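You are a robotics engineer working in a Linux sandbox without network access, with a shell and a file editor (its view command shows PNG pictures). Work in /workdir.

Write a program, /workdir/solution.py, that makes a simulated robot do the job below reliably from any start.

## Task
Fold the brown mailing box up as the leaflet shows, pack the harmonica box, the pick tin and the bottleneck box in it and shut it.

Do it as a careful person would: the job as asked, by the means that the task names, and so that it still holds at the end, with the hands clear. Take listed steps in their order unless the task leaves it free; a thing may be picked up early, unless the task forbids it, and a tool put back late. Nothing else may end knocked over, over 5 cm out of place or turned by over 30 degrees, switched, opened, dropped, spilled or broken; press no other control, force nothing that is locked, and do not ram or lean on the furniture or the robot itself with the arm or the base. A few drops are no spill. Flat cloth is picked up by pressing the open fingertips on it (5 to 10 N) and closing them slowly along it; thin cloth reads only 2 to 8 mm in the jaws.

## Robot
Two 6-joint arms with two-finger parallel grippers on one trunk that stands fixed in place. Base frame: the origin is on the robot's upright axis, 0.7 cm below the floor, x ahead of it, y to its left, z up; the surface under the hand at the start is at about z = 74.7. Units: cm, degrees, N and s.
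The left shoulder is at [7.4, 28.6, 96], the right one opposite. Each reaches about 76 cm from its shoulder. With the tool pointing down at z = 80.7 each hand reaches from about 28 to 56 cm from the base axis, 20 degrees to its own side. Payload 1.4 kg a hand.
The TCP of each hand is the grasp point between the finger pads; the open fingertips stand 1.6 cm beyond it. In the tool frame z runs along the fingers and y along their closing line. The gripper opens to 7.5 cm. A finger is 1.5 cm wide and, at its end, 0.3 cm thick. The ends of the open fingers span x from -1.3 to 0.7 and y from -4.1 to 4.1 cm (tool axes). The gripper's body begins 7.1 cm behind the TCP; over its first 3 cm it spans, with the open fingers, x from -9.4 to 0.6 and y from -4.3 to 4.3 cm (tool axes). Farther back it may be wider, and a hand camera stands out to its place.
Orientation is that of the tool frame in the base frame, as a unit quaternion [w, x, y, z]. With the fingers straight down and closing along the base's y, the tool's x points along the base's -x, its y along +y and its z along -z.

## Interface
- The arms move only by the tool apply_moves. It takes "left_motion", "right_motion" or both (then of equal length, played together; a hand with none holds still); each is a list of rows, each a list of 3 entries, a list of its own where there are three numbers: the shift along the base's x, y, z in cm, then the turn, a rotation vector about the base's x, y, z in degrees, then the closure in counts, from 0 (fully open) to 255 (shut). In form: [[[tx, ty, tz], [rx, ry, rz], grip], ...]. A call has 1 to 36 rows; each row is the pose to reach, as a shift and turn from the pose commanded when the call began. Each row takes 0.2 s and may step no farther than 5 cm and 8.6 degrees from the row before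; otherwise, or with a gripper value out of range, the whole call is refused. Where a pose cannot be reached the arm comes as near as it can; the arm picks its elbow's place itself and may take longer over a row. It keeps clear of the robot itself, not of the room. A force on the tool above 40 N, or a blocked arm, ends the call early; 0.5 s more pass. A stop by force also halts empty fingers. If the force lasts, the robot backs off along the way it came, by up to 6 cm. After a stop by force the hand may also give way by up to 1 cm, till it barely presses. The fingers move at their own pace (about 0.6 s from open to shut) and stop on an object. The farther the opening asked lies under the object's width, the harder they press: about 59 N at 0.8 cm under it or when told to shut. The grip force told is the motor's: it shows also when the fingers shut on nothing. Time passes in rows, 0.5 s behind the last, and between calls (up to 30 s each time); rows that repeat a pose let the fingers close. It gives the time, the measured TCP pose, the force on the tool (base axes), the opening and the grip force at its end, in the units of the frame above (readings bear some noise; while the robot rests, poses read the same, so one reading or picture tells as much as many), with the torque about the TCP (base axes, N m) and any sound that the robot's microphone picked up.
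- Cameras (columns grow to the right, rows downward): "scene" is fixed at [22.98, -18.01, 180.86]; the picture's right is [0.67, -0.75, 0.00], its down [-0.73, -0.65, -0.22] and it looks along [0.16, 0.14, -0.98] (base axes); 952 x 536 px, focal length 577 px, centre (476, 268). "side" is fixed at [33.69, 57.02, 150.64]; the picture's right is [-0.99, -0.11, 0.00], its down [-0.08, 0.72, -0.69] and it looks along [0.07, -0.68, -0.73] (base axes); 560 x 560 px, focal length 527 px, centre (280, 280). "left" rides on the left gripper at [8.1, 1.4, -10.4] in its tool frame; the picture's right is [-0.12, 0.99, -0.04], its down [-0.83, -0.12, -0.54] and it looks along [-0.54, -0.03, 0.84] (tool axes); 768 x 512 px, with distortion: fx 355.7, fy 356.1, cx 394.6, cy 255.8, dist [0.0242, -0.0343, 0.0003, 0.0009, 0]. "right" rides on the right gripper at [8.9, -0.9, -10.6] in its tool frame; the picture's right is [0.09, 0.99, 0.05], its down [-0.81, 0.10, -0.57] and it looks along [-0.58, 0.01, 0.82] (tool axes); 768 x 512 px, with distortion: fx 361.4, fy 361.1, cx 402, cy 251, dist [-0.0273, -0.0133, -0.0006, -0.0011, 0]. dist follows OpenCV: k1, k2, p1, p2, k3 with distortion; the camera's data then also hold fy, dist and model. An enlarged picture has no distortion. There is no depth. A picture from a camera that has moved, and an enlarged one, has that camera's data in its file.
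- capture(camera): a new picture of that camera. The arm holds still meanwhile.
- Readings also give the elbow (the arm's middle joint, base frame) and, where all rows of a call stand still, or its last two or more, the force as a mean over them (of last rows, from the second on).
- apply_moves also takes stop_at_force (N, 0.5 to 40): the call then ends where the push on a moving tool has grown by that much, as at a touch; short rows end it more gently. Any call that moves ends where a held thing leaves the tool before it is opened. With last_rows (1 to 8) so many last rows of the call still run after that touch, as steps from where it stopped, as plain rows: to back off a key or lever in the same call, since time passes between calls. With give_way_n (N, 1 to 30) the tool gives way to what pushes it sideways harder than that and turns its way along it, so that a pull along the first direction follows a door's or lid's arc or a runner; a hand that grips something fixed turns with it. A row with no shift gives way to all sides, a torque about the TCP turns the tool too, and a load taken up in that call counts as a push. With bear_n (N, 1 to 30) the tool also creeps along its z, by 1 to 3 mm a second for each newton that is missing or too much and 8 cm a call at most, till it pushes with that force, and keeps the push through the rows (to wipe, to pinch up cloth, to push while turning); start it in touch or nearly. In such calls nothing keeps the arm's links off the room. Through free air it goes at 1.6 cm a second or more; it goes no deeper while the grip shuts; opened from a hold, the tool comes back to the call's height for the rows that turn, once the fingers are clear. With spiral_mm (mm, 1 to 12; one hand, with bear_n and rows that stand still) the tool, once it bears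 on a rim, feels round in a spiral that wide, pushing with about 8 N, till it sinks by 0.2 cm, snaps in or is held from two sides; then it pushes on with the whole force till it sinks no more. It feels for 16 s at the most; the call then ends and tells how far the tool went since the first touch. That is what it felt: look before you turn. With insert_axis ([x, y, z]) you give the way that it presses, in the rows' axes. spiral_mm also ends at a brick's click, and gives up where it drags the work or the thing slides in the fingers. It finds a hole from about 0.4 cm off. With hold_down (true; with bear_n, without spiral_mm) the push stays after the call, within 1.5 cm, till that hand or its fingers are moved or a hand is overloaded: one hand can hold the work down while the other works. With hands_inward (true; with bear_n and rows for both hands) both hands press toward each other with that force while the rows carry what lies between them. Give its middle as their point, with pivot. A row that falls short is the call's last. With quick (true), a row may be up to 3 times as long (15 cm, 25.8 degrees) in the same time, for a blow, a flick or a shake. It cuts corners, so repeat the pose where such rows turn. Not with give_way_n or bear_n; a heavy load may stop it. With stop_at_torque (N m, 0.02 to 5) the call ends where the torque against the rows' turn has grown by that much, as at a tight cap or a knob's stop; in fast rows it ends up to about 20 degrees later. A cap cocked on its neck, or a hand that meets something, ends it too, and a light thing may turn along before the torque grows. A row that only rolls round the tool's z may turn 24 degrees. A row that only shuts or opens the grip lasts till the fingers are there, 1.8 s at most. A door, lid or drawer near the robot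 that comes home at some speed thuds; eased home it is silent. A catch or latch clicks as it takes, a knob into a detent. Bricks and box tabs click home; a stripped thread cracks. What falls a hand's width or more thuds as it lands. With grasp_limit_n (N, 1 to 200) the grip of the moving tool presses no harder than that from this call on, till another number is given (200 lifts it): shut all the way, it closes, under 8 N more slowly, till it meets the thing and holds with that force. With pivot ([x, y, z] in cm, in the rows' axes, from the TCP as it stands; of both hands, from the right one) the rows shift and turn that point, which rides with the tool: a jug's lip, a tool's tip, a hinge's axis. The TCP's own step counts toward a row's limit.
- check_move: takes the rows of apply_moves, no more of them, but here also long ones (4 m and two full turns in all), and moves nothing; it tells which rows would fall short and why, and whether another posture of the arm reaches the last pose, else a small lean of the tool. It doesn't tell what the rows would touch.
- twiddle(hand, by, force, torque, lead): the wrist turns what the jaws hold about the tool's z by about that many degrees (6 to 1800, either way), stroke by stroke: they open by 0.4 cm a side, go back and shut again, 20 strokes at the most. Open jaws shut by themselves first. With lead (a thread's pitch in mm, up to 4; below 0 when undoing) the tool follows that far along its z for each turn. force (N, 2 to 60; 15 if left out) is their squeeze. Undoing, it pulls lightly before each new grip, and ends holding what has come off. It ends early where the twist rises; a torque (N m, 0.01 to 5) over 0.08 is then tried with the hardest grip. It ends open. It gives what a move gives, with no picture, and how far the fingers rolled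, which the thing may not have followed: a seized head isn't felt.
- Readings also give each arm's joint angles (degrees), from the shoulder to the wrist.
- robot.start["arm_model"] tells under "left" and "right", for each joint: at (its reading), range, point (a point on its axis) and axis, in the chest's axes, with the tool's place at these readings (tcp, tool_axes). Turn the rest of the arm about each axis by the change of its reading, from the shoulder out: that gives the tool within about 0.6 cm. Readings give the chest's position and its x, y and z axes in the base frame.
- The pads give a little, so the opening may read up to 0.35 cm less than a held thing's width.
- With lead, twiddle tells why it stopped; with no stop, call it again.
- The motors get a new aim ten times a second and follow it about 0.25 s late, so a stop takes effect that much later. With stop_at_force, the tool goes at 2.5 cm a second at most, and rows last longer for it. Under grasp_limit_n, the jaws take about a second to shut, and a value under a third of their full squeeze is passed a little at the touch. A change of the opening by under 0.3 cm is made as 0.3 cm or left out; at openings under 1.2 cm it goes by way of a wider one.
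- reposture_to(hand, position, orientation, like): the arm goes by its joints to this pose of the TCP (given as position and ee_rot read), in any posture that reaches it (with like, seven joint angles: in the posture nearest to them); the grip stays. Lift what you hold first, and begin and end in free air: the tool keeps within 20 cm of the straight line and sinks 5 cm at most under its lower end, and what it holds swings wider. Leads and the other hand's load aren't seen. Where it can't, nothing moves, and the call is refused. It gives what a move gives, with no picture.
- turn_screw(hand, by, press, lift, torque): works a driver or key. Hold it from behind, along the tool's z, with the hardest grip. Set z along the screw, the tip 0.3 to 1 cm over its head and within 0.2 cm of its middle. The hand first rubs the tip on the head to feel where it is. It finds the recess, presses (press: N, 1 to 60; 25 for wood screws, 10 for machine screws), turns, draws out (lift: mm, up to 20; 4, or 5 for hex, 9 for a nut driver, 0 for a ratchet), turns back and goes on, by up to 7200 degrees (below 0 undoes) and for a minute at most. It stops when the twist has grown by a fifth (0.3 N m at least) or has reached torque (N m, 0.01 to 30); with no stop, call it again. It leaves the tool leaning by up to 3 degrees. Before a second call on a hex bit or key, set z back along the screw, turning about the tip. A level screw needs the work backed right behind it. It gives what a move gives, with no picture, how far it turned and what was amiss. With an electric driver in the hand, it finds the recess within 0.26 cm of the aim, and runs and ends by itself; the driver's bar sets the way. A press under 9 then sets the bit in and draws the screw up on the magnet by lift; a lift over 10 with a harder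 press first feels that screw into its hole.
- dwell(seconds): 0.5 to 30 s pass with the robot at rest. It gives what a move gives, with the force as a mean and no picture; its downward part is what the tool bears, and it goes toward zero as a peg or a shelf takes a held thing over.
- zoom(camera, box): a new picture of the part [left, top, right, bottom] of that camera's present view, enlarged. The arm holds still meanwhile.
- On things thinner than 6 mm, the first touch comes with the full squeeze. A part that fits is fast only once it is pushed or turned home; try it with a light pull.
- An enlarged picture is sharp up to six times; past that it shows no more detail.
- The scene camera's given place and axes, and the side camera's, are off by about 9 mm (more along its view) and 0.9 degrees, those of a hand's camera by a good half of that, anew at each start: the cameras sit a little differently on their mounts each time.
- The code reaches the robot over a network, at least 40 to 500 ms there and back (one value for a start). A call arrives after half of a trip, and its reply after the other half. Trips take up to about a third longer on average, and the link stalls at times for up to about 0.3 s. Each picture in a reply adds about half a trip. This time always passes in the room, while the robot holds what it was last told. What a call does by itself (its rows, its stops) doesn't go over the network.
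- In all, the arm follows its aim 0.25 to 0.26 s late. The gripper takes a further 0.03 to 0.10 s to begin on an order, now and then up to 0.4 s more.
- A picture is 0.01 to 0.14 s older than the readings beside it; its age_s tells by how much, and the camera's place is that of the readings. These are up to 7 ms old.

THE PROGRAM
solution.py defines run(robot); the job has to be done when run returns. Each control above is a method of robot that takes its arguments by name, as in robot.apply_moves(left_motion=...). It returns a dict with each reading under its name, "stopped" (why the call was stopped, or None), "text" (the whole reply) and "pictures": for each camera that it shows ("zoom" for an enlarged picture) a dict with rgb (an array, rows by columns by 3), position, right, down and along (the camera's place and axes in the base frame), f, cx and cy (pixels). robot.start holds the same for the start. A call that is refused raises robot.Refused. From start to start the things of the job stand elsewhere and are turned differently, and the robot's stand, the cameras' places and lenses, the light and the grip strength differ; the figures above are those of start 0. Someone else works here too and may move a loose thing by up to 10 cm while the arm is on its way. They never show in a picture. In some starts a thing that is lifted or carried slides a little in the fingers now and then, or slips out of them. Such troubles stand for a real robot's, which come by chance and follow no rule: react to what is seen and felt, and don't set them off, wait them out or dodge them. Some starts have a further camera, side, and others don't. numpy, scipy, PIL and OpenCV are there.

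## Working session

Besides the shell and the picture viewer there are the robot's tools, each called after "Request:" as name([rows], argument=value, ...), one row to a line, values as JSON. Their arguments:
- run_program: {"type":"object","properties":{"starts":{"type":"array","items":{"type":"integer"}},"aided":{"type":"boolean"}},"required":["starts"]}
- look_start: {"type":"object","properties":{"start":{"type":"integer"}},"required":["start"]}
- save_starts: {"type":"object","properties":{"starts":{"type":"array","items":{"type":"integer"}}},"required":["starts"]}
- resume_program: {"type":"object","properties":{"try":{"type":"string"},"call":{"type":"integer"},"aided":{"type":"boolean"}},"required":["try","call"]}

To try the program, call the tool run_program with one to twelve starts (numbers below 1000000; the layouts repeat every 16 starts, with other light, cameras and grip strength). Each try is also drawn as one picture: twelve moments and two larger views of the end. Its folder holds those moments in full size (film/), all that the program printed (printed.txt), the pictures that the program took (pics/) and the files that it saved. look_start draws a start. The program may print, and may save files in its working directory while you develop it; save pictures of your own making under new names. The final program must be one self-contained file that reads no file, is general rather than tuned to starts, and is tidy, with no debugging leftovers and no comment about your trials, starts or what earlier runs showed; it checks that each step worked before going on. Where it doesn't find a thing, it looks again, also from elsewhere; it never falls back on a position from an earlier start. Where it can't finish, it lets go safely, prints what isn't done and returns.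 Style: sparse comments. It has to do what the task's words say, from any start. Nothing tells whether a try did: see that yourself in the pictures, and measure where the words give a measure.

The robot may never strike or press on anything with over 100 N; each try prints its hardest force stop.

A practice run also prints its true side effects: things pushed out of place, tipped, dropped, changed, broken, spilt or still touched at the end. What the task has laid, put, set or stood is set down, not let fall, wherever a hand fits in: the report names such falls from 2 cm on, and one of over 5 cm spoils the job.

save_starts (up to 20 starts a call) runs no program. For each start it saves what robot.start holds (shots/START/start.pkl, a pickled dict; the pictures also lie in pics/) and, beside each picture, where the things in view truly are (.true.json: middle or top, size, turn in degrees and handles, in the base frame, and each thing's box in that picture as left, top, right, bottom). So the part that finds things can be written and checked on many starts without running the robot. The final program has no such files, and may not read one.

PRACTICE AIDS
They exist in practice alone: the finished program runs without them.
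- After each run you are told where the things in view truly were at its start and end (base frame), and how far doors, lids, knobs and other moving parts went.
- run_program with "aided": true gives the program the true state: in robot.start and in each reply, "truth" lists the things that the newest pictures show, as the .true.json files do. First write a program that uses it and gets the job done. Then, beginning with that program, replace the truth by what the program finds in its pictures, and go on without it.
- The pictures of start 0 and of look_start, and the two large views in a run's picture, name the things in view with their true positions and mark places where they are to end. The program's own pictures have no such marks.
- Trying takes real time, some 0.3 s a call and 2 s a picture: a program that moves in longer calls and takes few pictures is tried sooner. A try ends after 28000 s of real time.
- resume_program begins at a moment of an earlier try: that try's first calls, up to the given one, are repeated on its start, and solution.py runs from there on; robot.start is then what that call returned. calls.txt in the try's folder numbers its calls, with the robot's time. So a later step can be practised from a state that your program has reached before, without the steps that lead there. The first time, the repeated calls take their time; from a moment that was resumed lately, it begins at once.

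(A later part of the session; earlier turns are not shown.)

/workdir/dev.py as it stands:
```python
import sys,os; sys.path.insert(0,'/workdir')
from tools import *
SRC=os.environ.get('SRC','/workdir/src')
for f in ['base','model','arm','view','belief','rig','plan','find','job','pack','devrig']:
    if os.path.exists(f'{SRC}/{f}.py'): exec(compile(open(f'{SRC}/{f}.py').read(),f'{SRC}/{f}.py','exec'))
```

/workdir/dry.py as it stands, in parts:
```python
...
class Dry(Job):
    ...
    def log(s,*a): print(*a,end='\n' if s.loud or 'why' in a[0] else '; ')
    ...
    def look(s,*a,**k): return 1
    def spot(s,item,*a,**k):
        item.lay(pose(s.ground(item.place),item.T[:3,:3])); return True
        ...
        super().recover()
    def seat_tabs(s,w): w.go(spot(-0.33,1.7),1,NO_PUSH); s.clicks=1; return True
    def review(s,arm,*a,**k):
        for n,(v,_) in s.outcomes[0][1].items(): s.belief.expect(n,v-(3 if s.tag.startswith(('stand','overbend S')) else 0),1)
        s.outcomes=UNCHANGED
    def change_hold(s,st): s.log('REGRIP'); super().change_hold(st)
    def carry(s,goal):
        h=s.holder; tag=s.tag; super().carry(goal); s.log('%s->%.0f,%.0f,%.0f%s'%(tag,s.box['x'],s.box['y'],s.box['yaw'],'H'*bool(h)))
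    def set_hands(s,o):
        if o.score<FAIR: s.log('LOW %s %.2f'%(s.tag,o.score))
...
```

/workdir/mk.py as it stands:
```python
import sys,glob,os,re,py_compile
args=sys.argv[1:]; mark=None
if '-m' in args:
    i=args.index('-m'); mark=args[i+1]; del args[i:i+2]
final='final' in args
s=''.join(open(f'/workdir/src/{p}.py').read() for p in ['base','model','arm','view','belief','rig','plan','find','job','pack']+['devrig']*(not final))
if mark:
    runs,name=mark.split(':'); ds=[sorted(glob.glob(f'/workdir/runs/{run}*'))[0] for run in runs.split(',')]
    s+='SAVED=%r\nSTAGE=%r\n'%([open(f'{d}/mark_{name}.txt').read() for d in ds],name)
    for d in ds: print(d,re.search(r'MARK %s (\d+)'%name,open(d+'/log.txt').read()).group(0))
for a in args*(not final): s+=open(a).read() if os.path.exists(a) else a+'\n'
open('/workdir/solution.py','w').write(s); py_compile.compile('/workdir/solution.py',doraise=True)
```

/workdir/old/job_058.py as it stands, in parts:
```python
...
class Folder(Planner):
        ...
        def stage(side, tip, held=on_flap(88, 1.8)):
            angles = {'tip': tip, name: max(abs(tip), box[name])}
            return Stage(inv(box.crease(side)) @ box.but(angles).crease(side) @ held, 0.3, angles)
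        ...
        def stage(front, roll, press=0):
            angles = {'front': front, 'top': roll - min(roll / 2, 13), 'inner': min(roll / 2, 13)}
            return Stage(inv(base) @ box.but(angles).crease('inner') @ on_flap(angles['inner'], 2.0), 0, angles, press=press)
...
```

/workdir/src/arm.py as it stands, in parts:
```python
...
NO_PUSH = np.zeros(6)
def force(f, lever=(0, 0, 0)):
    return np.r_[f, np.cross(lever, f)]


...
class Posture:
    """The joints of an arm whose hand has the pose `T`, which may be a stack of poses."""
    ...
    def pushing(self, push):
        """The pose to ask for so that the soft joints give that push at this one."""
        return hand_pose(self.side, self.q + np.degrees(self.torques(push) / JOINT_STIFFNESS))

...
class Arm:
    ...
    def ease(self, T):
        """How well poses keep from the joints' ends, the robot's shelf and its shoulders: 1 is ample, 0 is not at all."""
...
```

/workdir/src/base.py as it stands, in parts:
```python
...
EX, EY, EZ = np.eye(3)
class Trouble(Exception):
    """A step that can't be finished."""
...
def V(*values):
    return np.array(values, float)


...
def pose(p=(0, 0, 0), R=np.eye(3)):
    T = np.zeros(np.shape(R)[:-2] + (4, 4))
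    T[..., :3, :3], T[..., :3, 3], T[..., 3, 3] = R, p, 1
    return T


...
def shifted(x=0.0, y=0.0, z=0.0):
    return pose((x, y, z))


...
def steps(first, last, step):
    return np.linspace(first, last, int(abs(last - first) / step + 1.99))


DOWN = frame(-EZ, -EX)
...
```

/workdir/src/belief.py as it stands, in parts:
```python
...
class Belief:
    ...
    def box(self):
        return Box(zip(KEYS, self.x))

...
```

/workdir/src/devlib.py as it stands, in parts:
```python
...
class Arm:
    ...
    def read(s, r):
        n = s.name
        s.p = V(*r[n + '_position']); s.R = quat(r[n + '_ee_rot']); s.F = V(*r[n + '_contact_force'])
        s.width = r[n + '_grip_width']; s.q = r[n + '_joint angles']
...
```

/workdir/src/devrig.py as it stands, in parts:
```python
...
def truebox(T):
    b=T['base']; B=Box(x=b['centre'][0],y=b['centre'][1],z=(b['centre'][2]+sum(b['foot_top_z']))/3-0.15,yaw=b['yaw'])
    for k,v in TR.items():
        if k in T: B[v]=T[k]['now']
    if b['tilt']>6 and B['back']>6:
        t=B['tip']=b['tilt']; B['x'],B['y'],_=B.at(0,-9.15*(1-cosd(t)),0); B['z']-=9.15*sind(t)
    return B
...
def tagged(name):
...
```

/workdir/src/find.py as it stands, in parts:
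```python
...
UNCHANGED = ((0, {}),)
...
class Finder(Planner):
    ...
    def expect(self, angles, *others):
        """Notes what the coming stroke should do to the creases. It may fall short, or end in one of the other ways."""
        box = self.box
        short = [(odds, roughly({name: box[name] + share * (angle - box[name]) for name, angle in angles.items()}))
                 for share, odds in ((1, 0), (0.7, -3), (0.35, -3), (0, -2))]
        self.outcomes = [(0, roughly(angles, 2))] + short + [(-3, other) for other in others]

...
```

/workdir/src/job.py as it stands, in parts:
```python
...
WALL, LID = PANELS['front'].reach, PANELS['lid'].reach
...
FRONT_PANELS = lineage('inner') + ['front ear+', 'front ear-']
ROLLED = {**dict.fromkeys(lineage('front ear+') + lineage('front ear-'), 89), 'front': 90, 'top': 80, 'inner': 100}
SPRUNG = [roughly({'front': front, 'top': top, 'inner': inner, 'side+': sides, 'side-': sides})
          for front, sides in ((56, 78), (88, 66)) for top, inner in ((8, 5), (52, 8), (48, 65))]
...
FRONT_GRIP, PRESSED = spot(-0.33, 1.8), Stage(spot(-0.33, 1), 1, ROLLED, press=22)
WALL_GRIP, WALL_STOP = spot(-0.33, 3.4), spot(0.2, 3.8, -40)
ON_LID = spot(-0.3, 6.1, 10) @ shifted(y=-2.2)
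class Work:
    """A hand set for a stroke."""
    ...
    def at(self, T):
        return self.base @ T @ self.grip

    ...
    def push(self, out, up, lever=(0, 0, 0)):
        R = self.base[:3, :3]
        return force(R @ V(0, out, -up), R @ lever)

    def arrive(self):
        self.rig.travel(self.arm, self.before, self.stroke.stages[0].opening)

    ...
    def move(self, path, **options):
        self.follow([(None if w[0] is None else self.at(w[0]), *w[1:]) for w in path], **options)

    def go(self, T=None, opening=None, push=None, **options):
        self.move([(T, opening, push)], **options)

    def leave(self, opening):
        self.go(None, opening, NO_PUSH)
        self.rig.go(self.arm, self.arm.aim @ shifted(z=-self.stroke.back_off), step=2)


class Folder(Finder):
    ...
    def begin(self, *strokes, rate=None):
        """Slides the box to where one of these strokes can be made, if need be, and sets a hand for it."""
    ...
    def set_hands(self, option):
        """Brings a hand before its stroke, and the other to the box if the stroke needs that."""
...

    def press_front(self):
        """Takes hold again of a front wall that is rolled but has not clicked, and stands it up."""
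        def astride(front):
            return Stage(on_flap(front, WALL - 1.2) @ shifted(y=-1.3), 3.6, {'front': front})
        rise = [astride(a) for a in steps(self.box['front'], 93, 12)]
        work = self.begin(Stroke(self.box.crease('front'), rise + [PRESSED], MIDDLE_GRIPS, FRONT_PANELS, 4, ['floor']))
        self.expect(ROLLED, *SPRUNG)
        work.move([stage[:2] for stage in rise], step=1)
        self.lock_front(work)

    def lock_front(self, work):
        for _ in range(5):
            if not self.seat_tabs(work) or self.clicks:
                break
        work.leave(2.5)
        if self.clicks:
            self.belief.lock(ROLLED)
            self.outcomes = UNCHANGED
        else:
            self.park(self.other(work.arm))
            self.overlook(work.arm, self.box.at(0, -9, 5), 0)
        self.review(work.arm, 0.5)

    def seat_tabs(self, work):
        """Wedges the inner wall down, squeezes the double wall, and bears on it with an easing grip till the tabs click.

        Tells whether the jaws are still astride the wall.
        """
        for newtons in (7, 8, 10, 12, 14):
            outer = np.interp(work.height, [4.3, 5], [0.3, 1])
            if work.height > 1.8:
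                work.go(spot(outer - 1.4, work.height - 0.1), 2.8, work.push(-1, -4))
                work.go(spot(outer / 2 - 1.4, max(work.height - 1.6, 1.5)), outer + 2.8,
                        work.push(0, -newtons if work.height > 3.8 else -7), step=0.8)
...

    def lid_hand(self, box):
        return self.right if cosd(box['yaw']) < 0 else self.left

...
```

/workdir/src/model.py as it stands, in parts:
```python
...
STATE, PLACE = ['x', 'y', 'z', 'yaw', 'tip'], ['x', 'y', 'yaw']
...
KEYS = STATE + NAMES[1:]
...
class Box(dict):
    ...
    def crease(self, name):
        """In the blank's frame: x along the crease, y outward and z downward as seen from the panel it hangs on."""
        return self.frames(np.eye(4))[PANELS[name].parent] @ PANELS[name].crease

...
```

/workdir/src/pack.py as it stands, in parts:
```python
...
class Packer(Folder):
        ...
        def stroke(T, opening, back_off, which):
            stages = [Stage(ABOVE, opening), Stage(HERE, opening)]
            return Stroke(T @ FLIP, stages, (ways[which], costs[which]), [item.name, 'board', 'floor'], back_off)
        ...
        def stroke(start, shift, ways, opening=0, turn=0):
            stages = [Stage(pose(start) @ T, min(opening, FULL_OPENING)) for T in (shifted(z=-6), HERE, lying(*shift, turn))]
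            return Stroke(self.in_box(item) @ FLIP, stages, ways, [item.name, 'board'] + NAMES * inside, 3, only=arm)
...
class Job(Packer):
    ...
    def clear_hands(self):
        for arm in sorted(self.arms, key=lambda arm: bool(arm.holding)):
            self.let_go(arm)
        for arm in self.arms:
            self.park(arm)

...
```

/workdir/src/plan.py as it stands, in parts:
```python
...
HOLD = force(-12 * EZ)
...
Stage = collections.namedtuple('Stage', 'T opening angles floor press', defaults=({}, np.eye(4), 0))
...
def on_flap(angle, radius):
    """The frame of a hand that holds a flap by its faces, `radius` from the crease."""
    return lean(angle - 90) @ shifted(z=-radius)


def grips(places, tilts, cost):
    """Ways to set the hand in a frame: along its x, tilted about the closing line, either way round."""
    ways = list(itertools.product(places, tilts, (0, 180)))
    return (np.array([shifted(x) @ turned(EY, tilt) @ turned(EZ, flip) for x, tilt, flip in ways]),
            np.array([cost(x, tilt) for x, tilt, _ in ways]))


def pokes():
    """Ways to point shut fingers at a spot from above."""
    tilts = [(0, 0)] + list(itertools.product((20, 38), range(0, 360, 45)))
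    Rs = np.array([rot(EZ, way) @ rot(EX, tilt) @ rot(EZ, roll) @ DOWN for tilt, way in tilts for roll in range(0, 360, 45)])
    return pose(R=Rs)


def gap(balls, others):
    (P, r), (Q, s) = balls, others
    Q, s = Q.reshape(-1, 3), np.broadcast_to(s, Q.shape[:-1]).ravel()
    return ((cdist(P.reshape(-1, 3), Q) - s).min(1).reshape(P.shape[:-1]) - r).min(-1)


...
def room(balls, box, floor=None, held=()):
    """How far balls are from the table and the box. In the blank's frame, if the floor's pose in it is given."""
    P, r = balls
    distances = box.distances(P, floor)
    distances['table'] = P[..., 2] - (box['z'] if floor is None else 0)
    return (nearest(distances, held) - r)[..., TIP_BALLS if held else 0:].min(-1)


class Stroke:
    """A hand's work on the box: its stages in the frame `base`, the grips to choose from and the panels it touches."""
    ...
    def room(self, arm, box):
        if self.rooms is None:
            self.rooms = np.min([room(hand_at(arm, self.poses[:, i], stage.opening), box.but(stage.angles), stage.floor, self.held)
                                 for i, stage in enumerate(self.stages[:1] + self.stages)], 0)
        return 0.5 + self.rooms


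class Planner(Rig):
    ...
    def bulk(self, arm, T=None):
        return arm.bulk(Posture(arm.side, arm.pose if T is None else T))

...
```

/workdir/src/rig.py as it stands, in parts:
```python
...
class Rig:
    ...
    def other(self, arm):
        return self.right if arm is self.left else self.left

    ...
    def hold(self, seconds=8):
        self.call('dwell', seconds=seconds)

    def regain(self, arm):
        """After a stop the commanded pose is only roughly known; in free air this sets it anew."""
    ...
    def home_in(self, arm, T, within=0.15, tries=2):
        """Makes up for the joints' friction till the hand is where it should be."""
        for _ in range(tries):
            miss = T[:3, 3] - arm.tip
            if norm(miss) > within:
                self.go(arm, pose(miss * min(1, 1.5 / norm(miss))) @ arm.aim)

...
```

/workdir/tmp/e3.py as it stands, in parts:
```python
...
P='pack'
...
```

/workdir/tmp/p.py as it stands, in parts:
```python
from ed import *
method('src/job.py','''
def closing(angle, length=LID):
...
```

```bash
cd /workdir && cmp solution.py old/final_116.py; diff -r src old/src_116 && echo same; sed -n 128,190p src/arm.py; grep -n "def steps" -A4 src/base.py; grep -n "def crease" -A8 src/model.py
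```

```text
same
    balls = np.array(balls)
    balls[:, 3] += 0.06 * norm(balls[:, :3] * [1, 0, 1], axis=1)
    return balls


class Arm:
    holding = None

    def __init__(self, name, start):
        self.name, self.side = name, 1 if name == 'left' else -1
        self.error = ARM_ERROR
        self.read(start)
        self.wanted = self.sent = self.reading
        self.wanted_opening, self.push, self.astray = self.opening, NO_PUSH, False
        self.camera = (inv(self.reading) @ V(*start['pictures'][name]['position'], 1))[:3]

    def read(self, reply):
        w, x, y, z = reply[self.name + '_ee_rot']
        self.reading = pose(reply[self.name + '_position'], Rotation.from_quat([x, y, z, w]).as_matrix()) @ pose(TIP)
        self.force = V(*reply.get(self.name + '_mean force', reply[self.name + '_contact_force']))
        self.opening = reply[self.name + '_grip_width']

    def shift(self, T, push):
        return Posture(self.side, T).error_terms(push) @ self.error

    def truly(self, T):
        return nudged(T, self.shift(T, self.push))

    def as_read(self, T, push):
        return nudged(T, -self.shift(nudged(T, -self.shift(T, push)), push))

    @property
    def pose(self):
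        return self.truly(self.reading)

    @property
    def tip(self):
        return self.pose[:3, 3]

    @property
    def aim(self):
        return self.truly(self.wanted)

    @property
    def empty(self):
        return self.opening < 0.08

    def bulk(self, posture):
        """The whole arm as a few large balls: their middles and radii."""
        hand = np.array([(0, 0, -1, 1.5), (-2, 0, -5, 3.5), (-4, 0, -10, 5), (*self.camera, 2)])
        links = [(a + (b - a) * u, r) for (a, b, r), n in zip(posture.links(), (3, 5, 1, 2)) for u in np.linspace(1, 0, n, False)]
        middles = np.concatenate([moved(posture.T, hand[:, :3]), np.stack([c for c, _ in links], -2)], -2)
        return middles, np.r_[hand[:, 3], [r for _, r in links]]

    def ease(self, T):
        """How well poses keep from the joints' ends, the robot's shelf and its shoulders: 1 is ample, 0 is not at all."""
        posture = Posture(self.side, T)
        hand = moved(T, np.array([(-1.9, 0, -2.7), (-3.8, 0, -7.2), self.camera]))
        P = np.concatenate([hand, np.stack(posture.points[3:5], -2)], -2)
        shelf = norm(np.maximum(np.abs(P - V(0, 0, 81.7)) - V(14, 41, 0.8), 0), axis=-1)
        seats = norm(np.maximum(np.abs(np.abs(P) - V(6, 30, 91.4)) - V(0, 0, 6.4), 0), axis=-1) - 3.5
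        body = (np.minimum(shelf, seats) - V(8.4, 10.5, 5.8, 9, 7)).min(-1)
        return np.minimum((posture.margin(self.error[:6]) - 2) / 10, body / 3)
104:def steps(first, last, step):
105-    return np.linspace(first, last, int(abs(last - first) / step + 1.99))
106-
107-
108-DOWN = frame(-EZ, -EX)
116:    def crease(self, name):
117-        """In the blank's frame: x along the crease, y outward and z downward as seen from the panel it hangs on."""
118-        return self.frames(np.eye(4))[PANELS[name].parent] @ PANELS[name].crease
119-
120-    def outline(self):
121-        """Points on the panels' borders, in the blank's frame."""
122-        return moved(np.array(list(self.frames(np.eye(4)).values()))[EDGE_PANEL], EDGE_POINT[:, None])[EDGE_CREASE <= EDGE_PANEL, 0][::3]
123-
124-    def edges(self, eye, flat_creases=False):
```

```bash
cd /workdir && python3 - <<'E'
p='src/job.py'; s=open(p).read()
s=s.replace("""        for _ in range(5):
            if not self.seat_tabs(work) or self.clicks:
                break
""","""        for again in range(4):
            if self.clicks or not self.seat_tabs(work):
                break
            if again and not self.clicks:
                self.press_top(work)
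""")
s=s.replace("""    def lid_hand(self, box):""",'''    def press_top(self, work):
        """While the jaws keep the double wall lightly shut, the other hand bears on its top."""
        work.go(spot(-0.33, 2.2), 0, rest=4, grasp_limit_n=12)
        ways = np.array([shifted(x) @ DOWN @ T for x in (-7, -5.5, -4, 4, 5.5, 7) for T in pokes() if abs(T[1, 1]) < 0.5])
        on_top = Stage(spot(-0.45, WALL + 0.5), 0, ROLLED, press=30)
        if 0.55 < work.arm.opening < 1.3:
            for name, angle in ROLLED.items():
                self.belief.expect(name, angle, 2)
            work.held, work.arm.holding = inv(self.box.T) @ work.arm.pose, work
            option = self.choose([Stroke(work.stroke.base, [on_top], (ways, 1 - ways[:, 2, 2]), FRONT_PANELS, 3)], self.box)
            if option.arm:
                helper = self.set_hands(option)
                work.go(None, None, work.push(0, -8))
                helper.move([(on_top.T,), (None, None, helper.push(0, -on_top.press))], step=1, rest=5)
                helper.leave(0)
            work.arm.holding = None
            self.expect(ROLLED, *SPRUNG)
        work.go(None, 2, NO_PUSH)

    def lid_hand(self, box):''')
open(p,'w').write(s)
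open('p_top.py','w').write('''
def _ff(self):
    for a in self.arms:
        a.read(self.robot.start); a.wanted=a.sent=a.reading; a.wanted_opening,a.push,a.astray,a.holding=a.opening,NO_PUSH,True,None
        self.regain(a)
    T=truebox(self.truth)
    for k in KEYS:
        if k in T and k not in('z','tip') and (k in AB or k in PLACE): self.belief.expect(k,T[k]+(360*round((self.box[k]-T[k])/360) if k=='yaw' else 0),1)
    for k,v in FIRST.items(): self.belief.expect(k,v,4)
    self.outcomes=UNCHANGED; self.review(self.left)
    _old(self)
_old=Plain.fold_front; Plain.fold_front=_ff
tagged('press_top')
FIRST={'front':52,'top':40,'inner':70}
''')
s=open('dry.py').read()
s=s.replace("    def seat_tabs(s,w): w.go(spot(-0.33,1.7),1,NO_PUSH); s.clicks=1; return True","""    def seat_tabs(s,w):
        w.go(spot(-0.33,1.7),1,NO_PUSH)
        if os.environ.get('TOP'):
            s.tag='pack top'; s.width=0.8; c=s.choose
            def choose(*a):
                o=c(*a); s.log('TOP %.2f'%o.score,o.arm and ('x%.0f'%o.grip[0,3],o.grip[:3,2].round(2))); return o
            s.choose=choose; s.press_top(w); raise Trouble('end')
        s.clicks=1; return True""")
open('dry.py','w').write(s)
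E
(TOP=1 timeout 500 ./py dry.py 0 1 2 3 4 5 6 7 > tmp/d1.txt 2>&1 & TOP=1 timeout 500 ./py dry.py 8 9 10 11 12 13 14 15 > tmp/d2.txt 2>&1; wait); sed 's/: cameras.*; TOP/ TOP/' tmp/d1.txt tmp/d2.txt | cut -c1-200
```

```text
== 0: cameras scene side; at 35,9,156; fold_ear BE+->41,9,166; fold_ear BE-->35,6,176; TROUBLE pack top ValueError('matmul: Input operand 1 has a mismatch in its core dimension 0, with gufunc signatur
  File "/workdir/dry.py", line 82, in <module>
    for n in STAGES: getattr(g,n)()
                     ~~~~~~~~~~~~^^
  File "/workdir/src/devrig.py", line 124, in f
    try: r=getattr(Plain,name)(self,*a,**k)
           ~~~~~~~~~~~~~~~~~~~^^^^^^^^^^^^^
  File "/workdir/src/pack.py", line 277, in fold_front
    if not self.until(lambda: self.clicks, act, 5):
           ~~~~~~~~~~^^^^^^^^^^^^^^^^^^^^^^^^^^^^^
  File "/workdir/src/pack.py", line 200, in until
    act()
    ~~~^^
  File "/workdir/src/pack.py", line 275, in act
    self.roll_front()
    ~~~~~~~~~~~~~~~^^
  File "/workdir/src/devrig.py", line 124, in f
    try: r=getattr(Plain,name)(self,*a,**k)
           ~~~~~~~~~~~~~~~~~~~^^^^^^^^^^^^^
  File "/workdir/src/job.py", line 356, in roll_front
    self.lock_front(work)
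    ~~~~~~~~~~~~~~~^^^^^^
  File "/workdir/src/job.py", line 370, in lock_front
    if self.clicks or not self.seat_tabs(work):
                          ~~~~~~~~~~~~~~^^^^^^
  File "/workdir/dry.py", line 54, in seat_tabs
    s.choose=choose; s.press_top(w); raise Trouble('end')
                     ~~~~~~~~~~~^^^
  File "/workdir/src/job.py", line 411, in press_top
    ways = np.array([shifted(x) @ DOWN @ T for x in (-7, -5.5, -4, 4, 5.5, 7) for T in pokes() if abs(T[1, 1]) < 0.5])
                     ~~~~~~~~~~~^~~~~~
ValueError: matmul: Input operand 1 has a mismatch in its core dimension 0, with gufunc signature (n?,k),(k,m?)->(n?,m?) (size 3 is different from 4)
== 8: cameras scene side; at 30,9,169; break_crease S+->38,6,169; TROUBLE pack top ValueError('matmul: Input operand 1 has a mismatch in its core dimension 0, with gufunc signature (n?,k),(k,m?)->(n?,
  File "/workdir/dry.py", line 82, in <module>
    for n in STAGES: getattr(g,n)()
                     ~~~~~~~~~~~~^^
  File "/workdir/src/devrig.py", line 124, in f
    try: r=getattr(Plain,name)(self,*a,**k)
           ~~~~~~~~~~~~~~~~~~~^^^^^^^^^^^^^
  File "/workdir/src/pack.py", line 277, in fold_front
    if not self.until(lambda: self.clicks, act, 5):
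           ~~~~~~~~~~^^^^^^^^^^^^^^^^^^^^^^^^^^^^^
  File "/workdir/src/pack.py", line 200, in until
    act()
    ~~~^^
  File "/workdir/src/pack.py", line 275, in act
    self.roll_front()
    ~~~~~~~~~~~~~~~^^
  File "/workdir/src/devrig.py", line 124, in f
    try: r=getattr(Plain,name)(self,*a,**k)
           ~~~~~~~~~~~~~~~~~~~^^^^^^^^^^^^^
  File "/workdir/src/job.py", line 356, in roll_front
    self.lock_front(work)
    ~~~~~~~~~~~~~~~^^^^^^
  File "/workdir/src/job.py", line 370, in lock_front
    if self.clicks or not self.seat_tabs(work):
                          ~~~~~~~~~~~~~~^^^^^^
  File "/workdir/dry.py", line 54, in seat_tabs
    s.choose=choose; s.press_top(w); raise Trouble('end')
                     ~~~~~~~~~~~^^^
  File "/workdir/src/job.py", line 411, in press_top
    ways = np.array([shifted(x) @ DOWN @ T for x in (-7, -5.5, -4, 4, 5.5, 7) for T in pokes() if abs(T[1, 1]) < 0.5])
                     ~~~~~~~~~~~^~~~~~
ValueError: matmul: Input operand 1 has a mismatch in its core dimension 0, with gufunc signature (n?,k),(k,m?)->(n?,m?) (size 3 is different from 4)
```

```bash
cd /workdir && sed -i 's/shifted(x) @ DOWN @ T for x/pose(x * EX, DOWN) @ T for x/' src/job.py && (TOP=1 timeout 500 ./py dry.py 0 1 2 3 4 5 6 7 > tmp/d1.txt 2>&1 & TOP=1 timeout 500 ./py dry.py 8 9 10 11 12 13 14 15 > tmp/d2.txt 2>&1; wait); sed 's/: cameras.*; TOP/ TOP/' tmp/d1.txt tmp/d2.txt | cut -c1-200 | head -20
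```

```text
== 0 TOP 0.00 None; TROUBLE pack top Trouble('end'); t=288 cpu=13
== 1 TOP 0.00 None; TROUBLE pack top Trouble('end'); t=296 cpu=14
== 2 TOP 0.00 None; TROUBLE pack top Trouble('end'); t=294 cpu=14
== 3 TOP 0.00 None; TROUBLE pack top Trouble('end'); t=320 cpu=14
== 4 TOP 0.00 None; TROUBLE pack top Trouble('end'); t=269 cpu=7
== 5 TOP 0.00 None; TROUBLE pack top Trouble('end'); t=311 cpu=13
== 6 TOP 0.00 None; TROUBLE pack top Trouble('end'); t=280 cpu=9
== 7 TOP 0.00 None; TROUBLE pack top Trouble('end'); t=285 cpu=12
== 8 TOP 0.00 None; TROUBLE pack top Trouble('end'); t=260 cpu=9
== 9 TOP 0.00 None; TROUBLE pack top Trouble('end'); t=280 cpu=12
== 10 TOP 0.00 None; TROUBLE pack top Trouble('end'); t=266 cpu=9
== 11 TOP 0.00 None; TROUBLE pack top Trouble('end'); t=291 cpu=14
== 12 TOP 0.00 None; TROUBLE pack top Trouble('end'); t=290 cpu=12
== 13 TOP 0.00 None; TROUBLE pack top Trouble('end'); t=301 cpu=14
== 14 TOP 0.00 None; TROUBLE pack top Trouble('end'); t=327 cpu=13
== 15 TOP 0.00 None; TROUBLE pack top Trouble('end'); t=287 cpu=12
```

```bash
cd /workdir && python3 - <<'E'
s=open('dry.py').read()
s=s.replace("                o=c(*a); s.log('TOP","""                st=a[0][0]; arm=s.other(w.arm); P=s.box.T@st.poses
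                if os.environ['TOP']=='2':
                    E=arm.ease(P).min(1); R=st.room(arm,s.box); E2=arm.ease(Posture(arm.side,P[:,1]).pushing(force(-30*EZ))); G=gap(s.bulk(arm,P),s.bulk(w.arm)).min(1)
                    print('\\n',w.arm.name,w.grip[:3].round(2).tolist(),[(v>0).sum() for v in (E,R,E2,G-1)],len(E),R.max())
                    for i in np.argsort(-np.min([E,R,E2,G-1],0))[:3]: print(st.grips[i][0,3],st.grips[i][:3,2].round(2),st.grips[i][:3,0].round(2),V(E[i],R[i],E2[i],G[i]))
                o=c(*a); s.log('TOP""")
open('dry.py','w').write(s)
E
(TOP=2 timeout 500 ./py dry.py 0 4 > tmp/d1.txt 2>&1 & TOP=2 timeout 500 ./py dry.py 9 10 > tmp/d2.txt 2>&1; wait); cat tmp/d1.txt tmp/d2.txt | cut -c1-200 | head -30
```

```text
== 0: cameras scene side; at 35,9,156; fold_ear BE+->41,9,166; fold_ear BE-->35,6,176; 
 left [[1.0, 0.0, 0.0, 1.5], [0.0, 1.0, 0.0, 0.0], [0.0, 0.0, 1.0, 0.0]] [np.int64(23), np.int64(202), np.int64(19), np.int64(5)] 204 5.3253329723680265
-7.0 [0.44 0.44 0.79] [-0.11  0.89 -0.44] [-1.49  0.94 -1.79 -0.09]
5.5 [0.   0.62 0.79] [ 0.   -0.79  0.62] [ 2.17  2.78  0.25 -1.04]
-5.5 [0.44 0.44 0.79] [-0.11  0.89 -0.44] [-1.62  0.8  -1.93 -1.17]
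TOP 0.00 None; TROUBLE pack top Trouble('end'); t=288 cpu=13
== 4: cameras scene side; at 43,6,-5; 
 right [[-1.0, -0.0, 0.0, -1.5], [0.0, -1.0, 0.0, 0.0], [0.0, 0.0, 1.0, 0.0]] [np.int64(56), np.int64(202), np.int64(56), np.int64(3)] 204 5.3253329723680265
-5.5 [0.   0.62 0.79] [-0.    0.79 -0.62] [-0.48  1.07 -0.48  0.75]
-7.0 [0.   0.62 0.79] [-0.    0.79 -0.62] [-0.6  -0.01 -0.6   1.96]
-5.5 [0.   0.34 0.94] [-0.    0.94 -0.34] [-0.67  3.12 -0.67  0.27]
TOP 0.00 None; TROUBLE pack top Trouble('end'); t=269 cpu=7
== 9: cameras scene side; at 40,15,-166; break_crease S+->44,6,-176; fold_ear BE-->40,3,-186; 
 left [[1.0, 0.0, 0.0, 1.5], [0.0, 1.0, 0.0, 0.0], [0.0, 0.0, 1.0, 0.0]] [np.int64(23), np.int64(202), np.int64(27), np.int64(3)] 204 5.3253329723680265
-5.5 [0.44 0.44 0.79] [-0.11  0.89 -0.44] [-1.99  0.8  -1.41 -1.17]
5.5 [0.   0.62 0.79] [ 0.   -0.79  0.62] [ 3.8   3.23  1.49 -1.35]
7.0 [0.   0.62 0.79] [ 0.   -0.79  0.62] [ 3.32  2.03  1.05 -1.47]
TOP 0.00 None; TROUBLE pack top Trouble('end'); t=280 cpu=13
== 10: cameras scene side; at 39,14,164; fold_ear BE-->39,5,174; 
 left [[1.0, 0.0, 0.0, 1.5], [0.0, 1.0, 0.0, 0.0], [0.0, 0.0, 1.0, 0.0]] [np.int64(22), np.int64(202), np.int64(20), np.int64(2)] 204 5.3253329723680265
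5.5 [0.   0.62 0.79] [ 0.   -0.79  0.62] [ 3.35  3.23  1.29 -1.2 ]
-7.0 [0.44 0.44 0.79] [-0.11  0.89 -0.44] [-2.47  0.94 -1.59 -0.54]
-5.5 [0.44 0.44 0.79] [-0.11  0.89 -0.44] [-1.83  0.8  -1.71 -1.69]
TOP 0.00 None; TROUBLE pack top Trouble('end'); t=266 cpu=9
```

```bash
cd /workdir && python3 - <<'E'
p='src/job.py'; s=open(p).read()
old=s[s.index("    def press_top(self, work):"):s.index("    def lid_hand(self, box):")]
s=s.replace(old,'''    def press_top(self, work):
        """The jaws make room along the double wall and keep it lightly shut, while the other hand bears on its top."""
        base, (poses, costs) = work.stroke.base, grips(steps(-6, 6, 1.5), range(-30, 31, 10), lambda x, t: abs(t) / 200)
        alike = poses[:, 1, 1] * work.grip[1, 1] > 0
        across = np.array([pose(x * EX, DOWN) @ T for x in (-7, -5.5, -4, 4, 5.5, 7) for T in pokes() if abs(T[1, 1]) < 0.5])
        bearing = Stroke(base, [ON_TOP], (across, 1 - across[:, 2, 2]), FRONT_PANELS, 3)
        option = self.choose([Stroke(base, [KEPT_SHUT], (poses[alike], costs[alike]), FRONT_PANELS, 0, bearing, work.arm)], self.box)
        if option.arm:
            work.grip, helper = option.grip, Work(self, bearing, self.other(work.arm), option.hold)
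            work.move([(KEPT_SHUT.T,), (None, 0)], step=1.5, rest=5, grasp_limit_n=12)
            for name, angle in ROLLED.items():
                self.belief.expect(name, angle, 2)
            work.held, work.arm.holding = inv(self.box.T) @ work.arm.pose, work
            helper.arrive()
            self.look([helper.arm.name])
            self.home_in(helper.arm, helper.before)
            work.go(None, None, work.push(0, -8))
            helper.move([(shifted(z=-1) @ ON_TOP.T,), (ON_TOP.T,), (None, None, helper.push(0, -ON_TOP.press))], step=1, rest=5)
            helper.leave(0)
            work.arm.holding = None
            work.go(None, 2, NO_PUSH)

''')
s=s.replace("WALL_GRIP, WALL_STOP =","KEPT_SHUT, ON_TOP = Stage(spot(-0.33, 2.6), 2, ROLLED), Stage(spot(-0.45, WALL + 0.5), 0, ROLLED, press=30)\nWALL_GRIP, WALL_STOP =")
open(p,'w').write(s)
s=open('dry.py').read()
i=s.index("                st=a[0][0]"); j=s.index("                o=c(*a); s.log('TOP")
s=s[:i]+s[j:]
s=s.replace("('x%.0f'%o.grip[0,3],o.grip[:3,2].round(2))","('x%.0f'%o.grip[0,3],o.grip[:3,2].round(2),'x%.0f'%o.hold[0,3],o.hold[:3,2].round(2))")
open('dry.py','w').write(s)
E
(TOP=1 timeout 500 ./py dry.py 0 1 2 3 4 5 6 7 > tmp/d1.txt 2>&1 & TOP=1 timeout 500 ./py dry.py 8 9 10 11 12 13 14 15 > tmp/d2.txt 2>&1; wait); sed 's/: cameras.*; TOP/ TOP/' tmp/d1.txt tmp/d2.txt | cut -c1-200 | head -20
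```

```text
== 0 TOP 0.00 None; TROUBLE pack top Trouble('end'); t=285 cpu=14
== 1 TOP 0.00 None; TROUBLE pack top Trouble('end'); t=293 cpu=16
== 2 TOP 0.00 None; TROUBLE pack top Trouble('end'); t=292 cpu=12
== 3 TOP 0.00 None; TROUBLE pack top Trouble('end'); t=317 cpu=13
== 4 TOP 0.67 ('x-4', array([0.5 , 0.  , 0.87]), 'x7', array([0.  , 0.62, 0.79])); TROUBLE pack top Trouble('end'); t=285 cpu=7
== 5 TOP 0.00 None; TROUBLE pack top Trouble('end'); t=308 cpu=15
== 6 TOP 0.31 ('x3', array([-0.5 ,  0.  ,  0.87]), 'x-7', array([0.  , 0.62, 0.79])); TROUBLE pack top Trouble('end'); t=296 cpu=10
== 7 TOP 0.00 None; TROUBLE pack top Trouble('end'); t=282 cpu=11
== 8 TOP 0.67 ('x4', array([-0.5 ,  0.  ,  0.87]), 'x-7', array([0.  , 0.62, 0.79])); TROUBLE pack top Trouble('end'); t=276 cpu=9
== 9 TOP 0.02 ('x-6', array([0., 0., 1.]), 'x7', array([-0.44,  0.44,  0.79])); TROUBLE pack top Trouble('end'); t=302 cpu=12
== 10 TOP 0.31 ('x3', array([-0.5 ,  0.  ,  0.87]), 'x-7', array([0.  , 0.62, 0.79])); TROUBLE pack top Trouble('end'); t=282 cpu=9
== 11 TOP 0.00 None; TROUBLE pack top Trouble('end'); t=288 cpu=12
== 12 TOP 0.28 ('x4', array([-0.17,  0.  ,  0.98]), 'x-6', array([0.44, 0.44, 0.79])); TROUBLE pack top Trouble('end'); t=312 cpu=12
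== 13 TOP 0.00 None; TROUBLE pack top Trouble('end'); t=298 cpu=15
== 14 TOP 0.67 ('x4', array([-0.5 ,  0.  ,  0.87]), 'x-7', array([0.  , 0.62, 0.79])); TROUBLE pack top Trouble('end'); t=343 cpu=14
== 15 TOP 0.00 None; TROUBLE pack top Trouble('end'); t=284 cpu=13
```

```bash
cd /workdir && cp old/src_116/job.py src/job.py && python3 - <<'E'
p='src/job.py'; s=open(p).read()
old=s[s.index("    def press_front(self):"):s.index("        work.leave(2.5)\n        if self.clicks:")]
s=s.replace(old,'''    def press_front(self):
        """Stands a rolled front wall up again that has not clicked. The other hand pins the floor, then helps to press."""
        def astride(front):
            return Stage(on_flap(front, WALL - 1.2) @ shifted(y=-1.3), 3.6, {'front': front})
        base, rise = self.box.crease('front'), [astride(a) for a in steps(self.box['front'], 93, 12)]
        across = np.array([pose(x * EX, DOWN) @ T for x in (-6.5, -4.5, 4.5, 6.5) for T in pokes() if abs(T[1, 1]) < 0.8])
        holds = Stroke(base, [ON_FLOOR._replace(angles=stage.angles) for stage in rise] + [ON_TOP],
                       (across, np.abs(across[:, 1, 1]) / 3 - across[:, 2, 2] / 2), FRONT_PANELS + ['floor'])
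        ways = grips(steps(-4.5, 4.5, 1.5), range(-40, 41, 10), lambda x, t: abs(t) / 200)
        work = self.begin(Stroke(base, rise + [PRESSED], ways, FRONT_PANELS, 4, holds))
        self.expect(ROLLED, *SPRUNG)
        work.helper.move([(ON_FLOOR.T,), (None, None, HOLD)], step=1.5)
        work.move([stage[:2] for stage in rise], step=1)
        self.lock_front(work)

    def press_top(self, work):
        """While the jaws keep the double wall lightly shut, the other hand bears on its top."""
        helper, over = work.helper, shifted(z=-2.5) @ ON_TOP.T
        work.go(FRONT_GRIP, 0, rest=5, grasp_limit_n=12)
        helper.move([(None, None, NO_PUSH), (shifted(z=-8) @ ON_FLOOR.T,), (over,)], step=2)
        self.home_in(helper.arm, helper.at(over))
        work.go(None, None, work.push(0, -8))
        helper.move([(ON_TOP.T,), (None, None, helper.push(0, -ON_TOP.press))], step=1, rest=5)
        helper.move([(None, None, NO_PUSH), (over,), (shifted(z=-8) @ ON_FLOOR.T,)], step=2)
        work.go(None, 2, NO_PUSH)

    def lock_front(self, work):
        for _ in range(4):
            if self.clicks or not self.seat_tabs(work):
                break
            if work.helper and not self.clicks and work.height < 3:
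                self.press_top(work)
''')
s=s.replace("WALL_GRIP, WALL_STOP =","ON_FLOOR, ON_TOP = Stage(spot(-9, 0.3), 0, press=12), Stage(spot(-0.45, WALL + 0.5), 0, ROLLED, press=28)\nWALL_GRIP, WALL_STOP =")
open(p,'w').write(s)
s=open('dry.py').read()
i=s.index("        if os.environ.get('TOP'):"); j=s.index("        s.clicks=1; return True")
s=s[:i]+"""        if os.environ.get('TOP'):
            if not w.helper:
                w.leave(2.5); s.clear_hands()
                for k,v in {'front':51,'top':35,'inner':73,'side+':83,'side-':83,'front ear+':83,'front ear-':83}.items(): s.belief.expect(k,v,1)
                h=s.set_hands
                def sh(o):
                    if isinstance(getattr(o.stroke,'helper',0),Stroke) or not o.arm: s.log('TOP %.2f'%o.score,o.arm and (o.arm.name,'x%.0f'%o.grip[0,3],o.grip[:3,2].round(2),'x%.0f'%o.hold[0,3],o.hold[:3,2].round(2),'%.1f'%o.hold[1,1]))
                    return h(o)
                s.set_hands=sh; s.log('AGAIN'); s.press_front(); raise Trouble('end')
            s.press_top(w)
"""+s[j:]
open('dry.py','w').write(s)
E
(TOP=1 timeout 560 ./py dry.py 0 1 2 3 4 5 6 7 > tmp/d1.txt 2>&1 & TOP=1 timeout 560 ./py dry.py 8 9 10 11 12 13 14 15 > tmp/d2.txt 2>&1; wait); sed 's/: cameras.*; AGAIN/ /; s/array//g' tmp/d1.txt tmp/d2.txt | cut -c1-230 | head -20
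```

```text
== 0 ; press_front->41,0,156; TOP 0.65 ('left', 'x4', ([-0.5 ,  0.  ,  0.87]), 'x-6', ([0.  , 0.62, 0.79]), '0.0'); TROUBLE roll_front Trouble('end'); t=349 cpu=24
== 1 ; press_front->41,9,153; TOP 0.61 ('left', 'x3', ([-0.64,  0.  ,  0.77]), 'x-4', ([0.  , 0.62, 0.79]), '0.6'); TROUBLE roll_front Trouble('end'); t=359 cpu=31
== 2 ; press_front->39,6,-215; TOP 0.55 ('left', 'x3', ([-0.64,  0.  ,  0.77]), 'x-6', ([0.  , 0.62, 0.79]), '0.0'); TROUBLE roll_front Trouble('end'); t=355 cpu=29
== 3 ; carry 39,24,-319->39,24,-319; press_front->39,24,-319; TOP 0.68 ('right', 'x-3', ([0.64, 0.  , 0.77]), 'x6', ([0.  , 0.34, 0.94]), '0.0'); TROUBLE roll_front Trouble('end'); t=406 cpu=47
== 4 ; TOP 0.42 ('right', 'x-2', ([0.64, 0.  , 0.77]), 'x6', ([0.  , 0.62, 0.79]), '0.0'); TROUBLE roll_front Trouble('end'); t=320 cpu=8
== 5 ; press_front->40,5,28; TOP 0.71 ('right', 'x-3', ([0.64, 0.  , 0.77]), 'x6', ([0.  , 0.34, 0.94]), '0.0'); TROUBLE roll_front Trouble('end'); t=372 cpu=43
== 6 ; press_front->42,2,157; TOP 0.65 ('left', 'x4', ([-0.5 ,  0.  ,  0.87]), 'x-6', ([0.  , 0.62, 0.79]), '0.0'); TROUBLE roll_front Trouble('end'); t=343 cpu=21
== 7 ; press_front->43,4,160; TOP 0.65 ('left', 'x4', ([-0.5 ,  0.  ,  0.87]), 'x-6', ([0.  , 0.62, 0.79]), '0.0'); TROUBLE roll_front Trouble('end'); t=348 cpu=27
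== 8 ; press_front->40,3,149; TOP 0.65 ('left', 'x4', ([-0.5 ,  0.  ,  0.87]), 'x-6', ([0.  , 0.62, 0.79]), '0.0'); TROUBLE roll_front Trouble('end'); t=323 cpu=17
== 9 ; press_front->42,6,-206; TOP 0.65 ('left', 'x4', ([-0.5 ,  0.  ,  0.87]), 'x-6', ([0.  , 0.62, 0.79]), '0.0'); TROUBLE roll_front Trouble('end'); t=344 cpu=26
== 10 ; press_front->43,5,154; TOP 0.65 ('left', 'x4', ([-0.5 ,  0.  ,  0.87]), 'x-6', ([0.  , 0.62, 0.79]), '0.0'); TROUBLE roll_front Trouble('end'); t=329 cpu=22
== 11 ; press_front->37,19,-319; TOP 0.71 ('right', 'x-3', ([0.64, 0.  , 0.77]), 'x6', ([0.  , 0.34, 0.94]), '0.0'); TROUBLE roll_front Trouble('end'); t=360 cpu=82
== 12 ; press_front->42,-3,19; TOP 0.65 ('right', 'x-4', ([0.5 , 0.  , 0.87]), 'x6', ([0.  , 0.62, 0.79]), '0.0'); TROUBLE roll_front Trouble('end'); t=354 cpu=25
== 13 ; press_front->41,2,160; TOP 0.59 ('left', 'x4', ([-0.5 ,  0.  ,  0.87]), 'x-6', ([0.  , 0.62, 0.79]), '0.0'); TROUBLE roll_front Trouble('end'); t=364 cpu=30
== 14 ; press_front->41,6,157; TOP 0.65 ('left', 'x4', ([-0.5 ,  0.  ,  0.87]), 'x-6', ([0.  , 0.62, 0.79]), '0.0'); TROUBLE roll_front Trouble('end'); t=391 cpu=27
== 15 ; press_front->39,11,146; TOP 0.60 ('left', 'x3', ([-0.64,  0.  ,  0.77]), 'x-6', ([0.  , 0.62, 0.79]), '0.0'); TROUBLE roll_front Trouble('end'); t=353 cpu=33
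```

```bash
cd /workdir && sed -i "s/    T=truebox(self.truth)/    self.view('scene'); T=truebox(self.truth)/" p_top.py && python3 mk.py -m 118:fold_ears "UNTIL='fold_front'" "VERBOSE=('press_top',)" p_top.py
```

```text
/workdir/runs/118_start12809 MARK fold_ears 207
```

Request:
resume_program(try="117_start12809", call=279, aided=true)

```text
start 12809: the program ran to its end; ended at 1235 s after 212 calls; force stops 1, the hardest at 57 N; side effects: wj box front is still touched; wj box inner is still touched; picture: runs/119_start12809/film.png
truly, at the start (base frame, cm): brown mailing box middle [39.7, 15.2, 75.1], turned -166.0 degrees; harmonica box middle [67.7, 13.6, 77.0], turned -152.0 degrees; brown mailing box inside top [39.7, 15.0, 75.2], turned -166.0 degrees; pick tin middle [67.9, 7.5, 77.0], turned -119.0 degrees; bottleneck box middle [65.2, -0.6, 77.2], turned -57.0 degrees; brown mailing box front wall middle [36.9, 26.5, 75.1], turned to -0.0 degrees (shut 90.0, open 0.0); brown mailing box wall top middle [36.2, 29.3, 75.1], turned to -0.0 degrees (shut 90.0, open 0.0); brown mailing box right lid wing middle [35.3, -9.9, 75.1], turned to 0.0 degrees (shut 90.0, open 0.0); brown mailing box inner wall middle [35.5, 32.1, 75.1], turned to 0.0 degrees (shut 90.0, open 0.0); brown mailing box right front ear middle [26.0, 23.9, 75.1], turned to -0.0 degrees (shut 90.0, open 0.0); brown mailing box right back ear middle [31.6, 1.2, 75.1], turned to 0.0 degrees (shut 90.0, open 0.0); brown mailing box left front ear middle [47.8, 29.2, 75.1], turned to -0.0 degrees (shut 90.0, open 0.0); brown mailing box lid middle [45.1, -7.1, 75.1], turned to 0.0 degrees (shut 90.0, open 0.0); brown mailing box right side middle [28.8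, 12.5, 75.1], turned to 0.0 degrees (shut 90.0, open 0.0); brown mailing box back wall middle [42.5, 3.8, 75.1], turned to -0.0 degrees (shut 90.0, open 0.0); brown mailing box lid flap middle [47.7, -17.6, 75.1], turned to 0.0 degrees (shut 90.0, open 0.0)
truly, at the end (base frame, cm): brown mailing box middle [23.3, 52.0, 91.2], turned -123.0 degrees; harmonica box middle [67.7, 13.6, 77.0], turned -152.0 degrees; brown mailing box inside top [23.5, 51.9, 91.3], turned -123.0 degrees; pick tin middle [67.9, 7.5, 77.0], turned -119.0 degrees; bottleneck box middle [65.2, -0.6, 77.2], turned -57.0 degrees; brown mailing box right front ear middle [16.6, 54.6, 99.5], turned to 89.5 degrees (shut 90.0, open 0.0); brown mailing box front wall middle [18.9, 58.9, 96.3], turned to 88.7 degrees (shut 90.0, open 0.0); brown mailing box inner wall middle [20.3, 58.0, 96.3], turned to 108.2 degrees (shut 90.0, open 0.0); brown mailing box wall top middle [20.8, 59.3, 98.3], turned to 47.9 degrees (shut 90.0, open 0.0); brown mailing box right side middle [20.9, 46.5, 98.1], turned to 87.7 degrees (shut 90.0, open 0.0); brown mailing box left front ear middle [21.8, 62.7, 92.9], turned to 89.5 degrees (shut 90.0, open 0.0); brown mailing box left side middle [28.8, 58.6, 88.3], turned to 87.7 degrees (shut 90.0, open 0.0); brown mailing box right back ear middle [28.0, 42.4, 93.6], turned to 89.0 degrees (shut 90.0, open 0.0); brown mailing box left back ear middle [33.3, 50.6, 87.0], turned to 89.2 degrees (shut 90.0, open 0.0); brown mailing box back wall middle [30.9, 44.0, 87.3], turned to 1.2 degrees (shut 90.0, open 0.0); brown mailing box right lid wing middle [34.0, 29.1, 89.5], turned to 0.1 degrees (shut 90.0, open 0.0)
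truly, parts that move: brown mailing box front wall turns from 90 (shut) to 0 (open) degrees: -0 at the start, -0.1 to 93.9 on the way, 88.7 at the end; brown mailing box wall top turns from 90 (shut) to 0 (open) degrees: -0 at the start, -0 to 61.3 on the way, 47.9 at the end; brown mailing box right lid wing turns from 90 (shut) to 0 (open) degrees: 0 at the start, 0 to 0.1 on the way, 0.1 at the end; brown mailing box inner wall turns from 90 (shut) to 0 (open) degrees: 0 at the start, 0 to 122.7 on the way, 108.2 at the end; brown mailing box right front ear turns from 90 (shut) to 0 (open) degrees: -0 at the start, -11.2 to 131.5 on the way, 89.5 at the end; brown mailing box right back ear turns from 90 (shut) to 0 (open) degrees: 0 at the start, -11.1 to 151 on the way, 89 at the end; brown mailing box left front ear turns from 90 (shut) to 0 (open) degrees: -0 at the start, -19.1 to 131.2 on the way, 89.5 at the end; brown mailing box lid turns from 90 (shut) to 0 (open) degrees: 0 at the start, 0 to 1.2 on the way, 0 at the end
Not done: roll the front wall, fold up the back wall, fold the wings and the flap, pack the three things, shut the lid (the box is not to be seen).
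```

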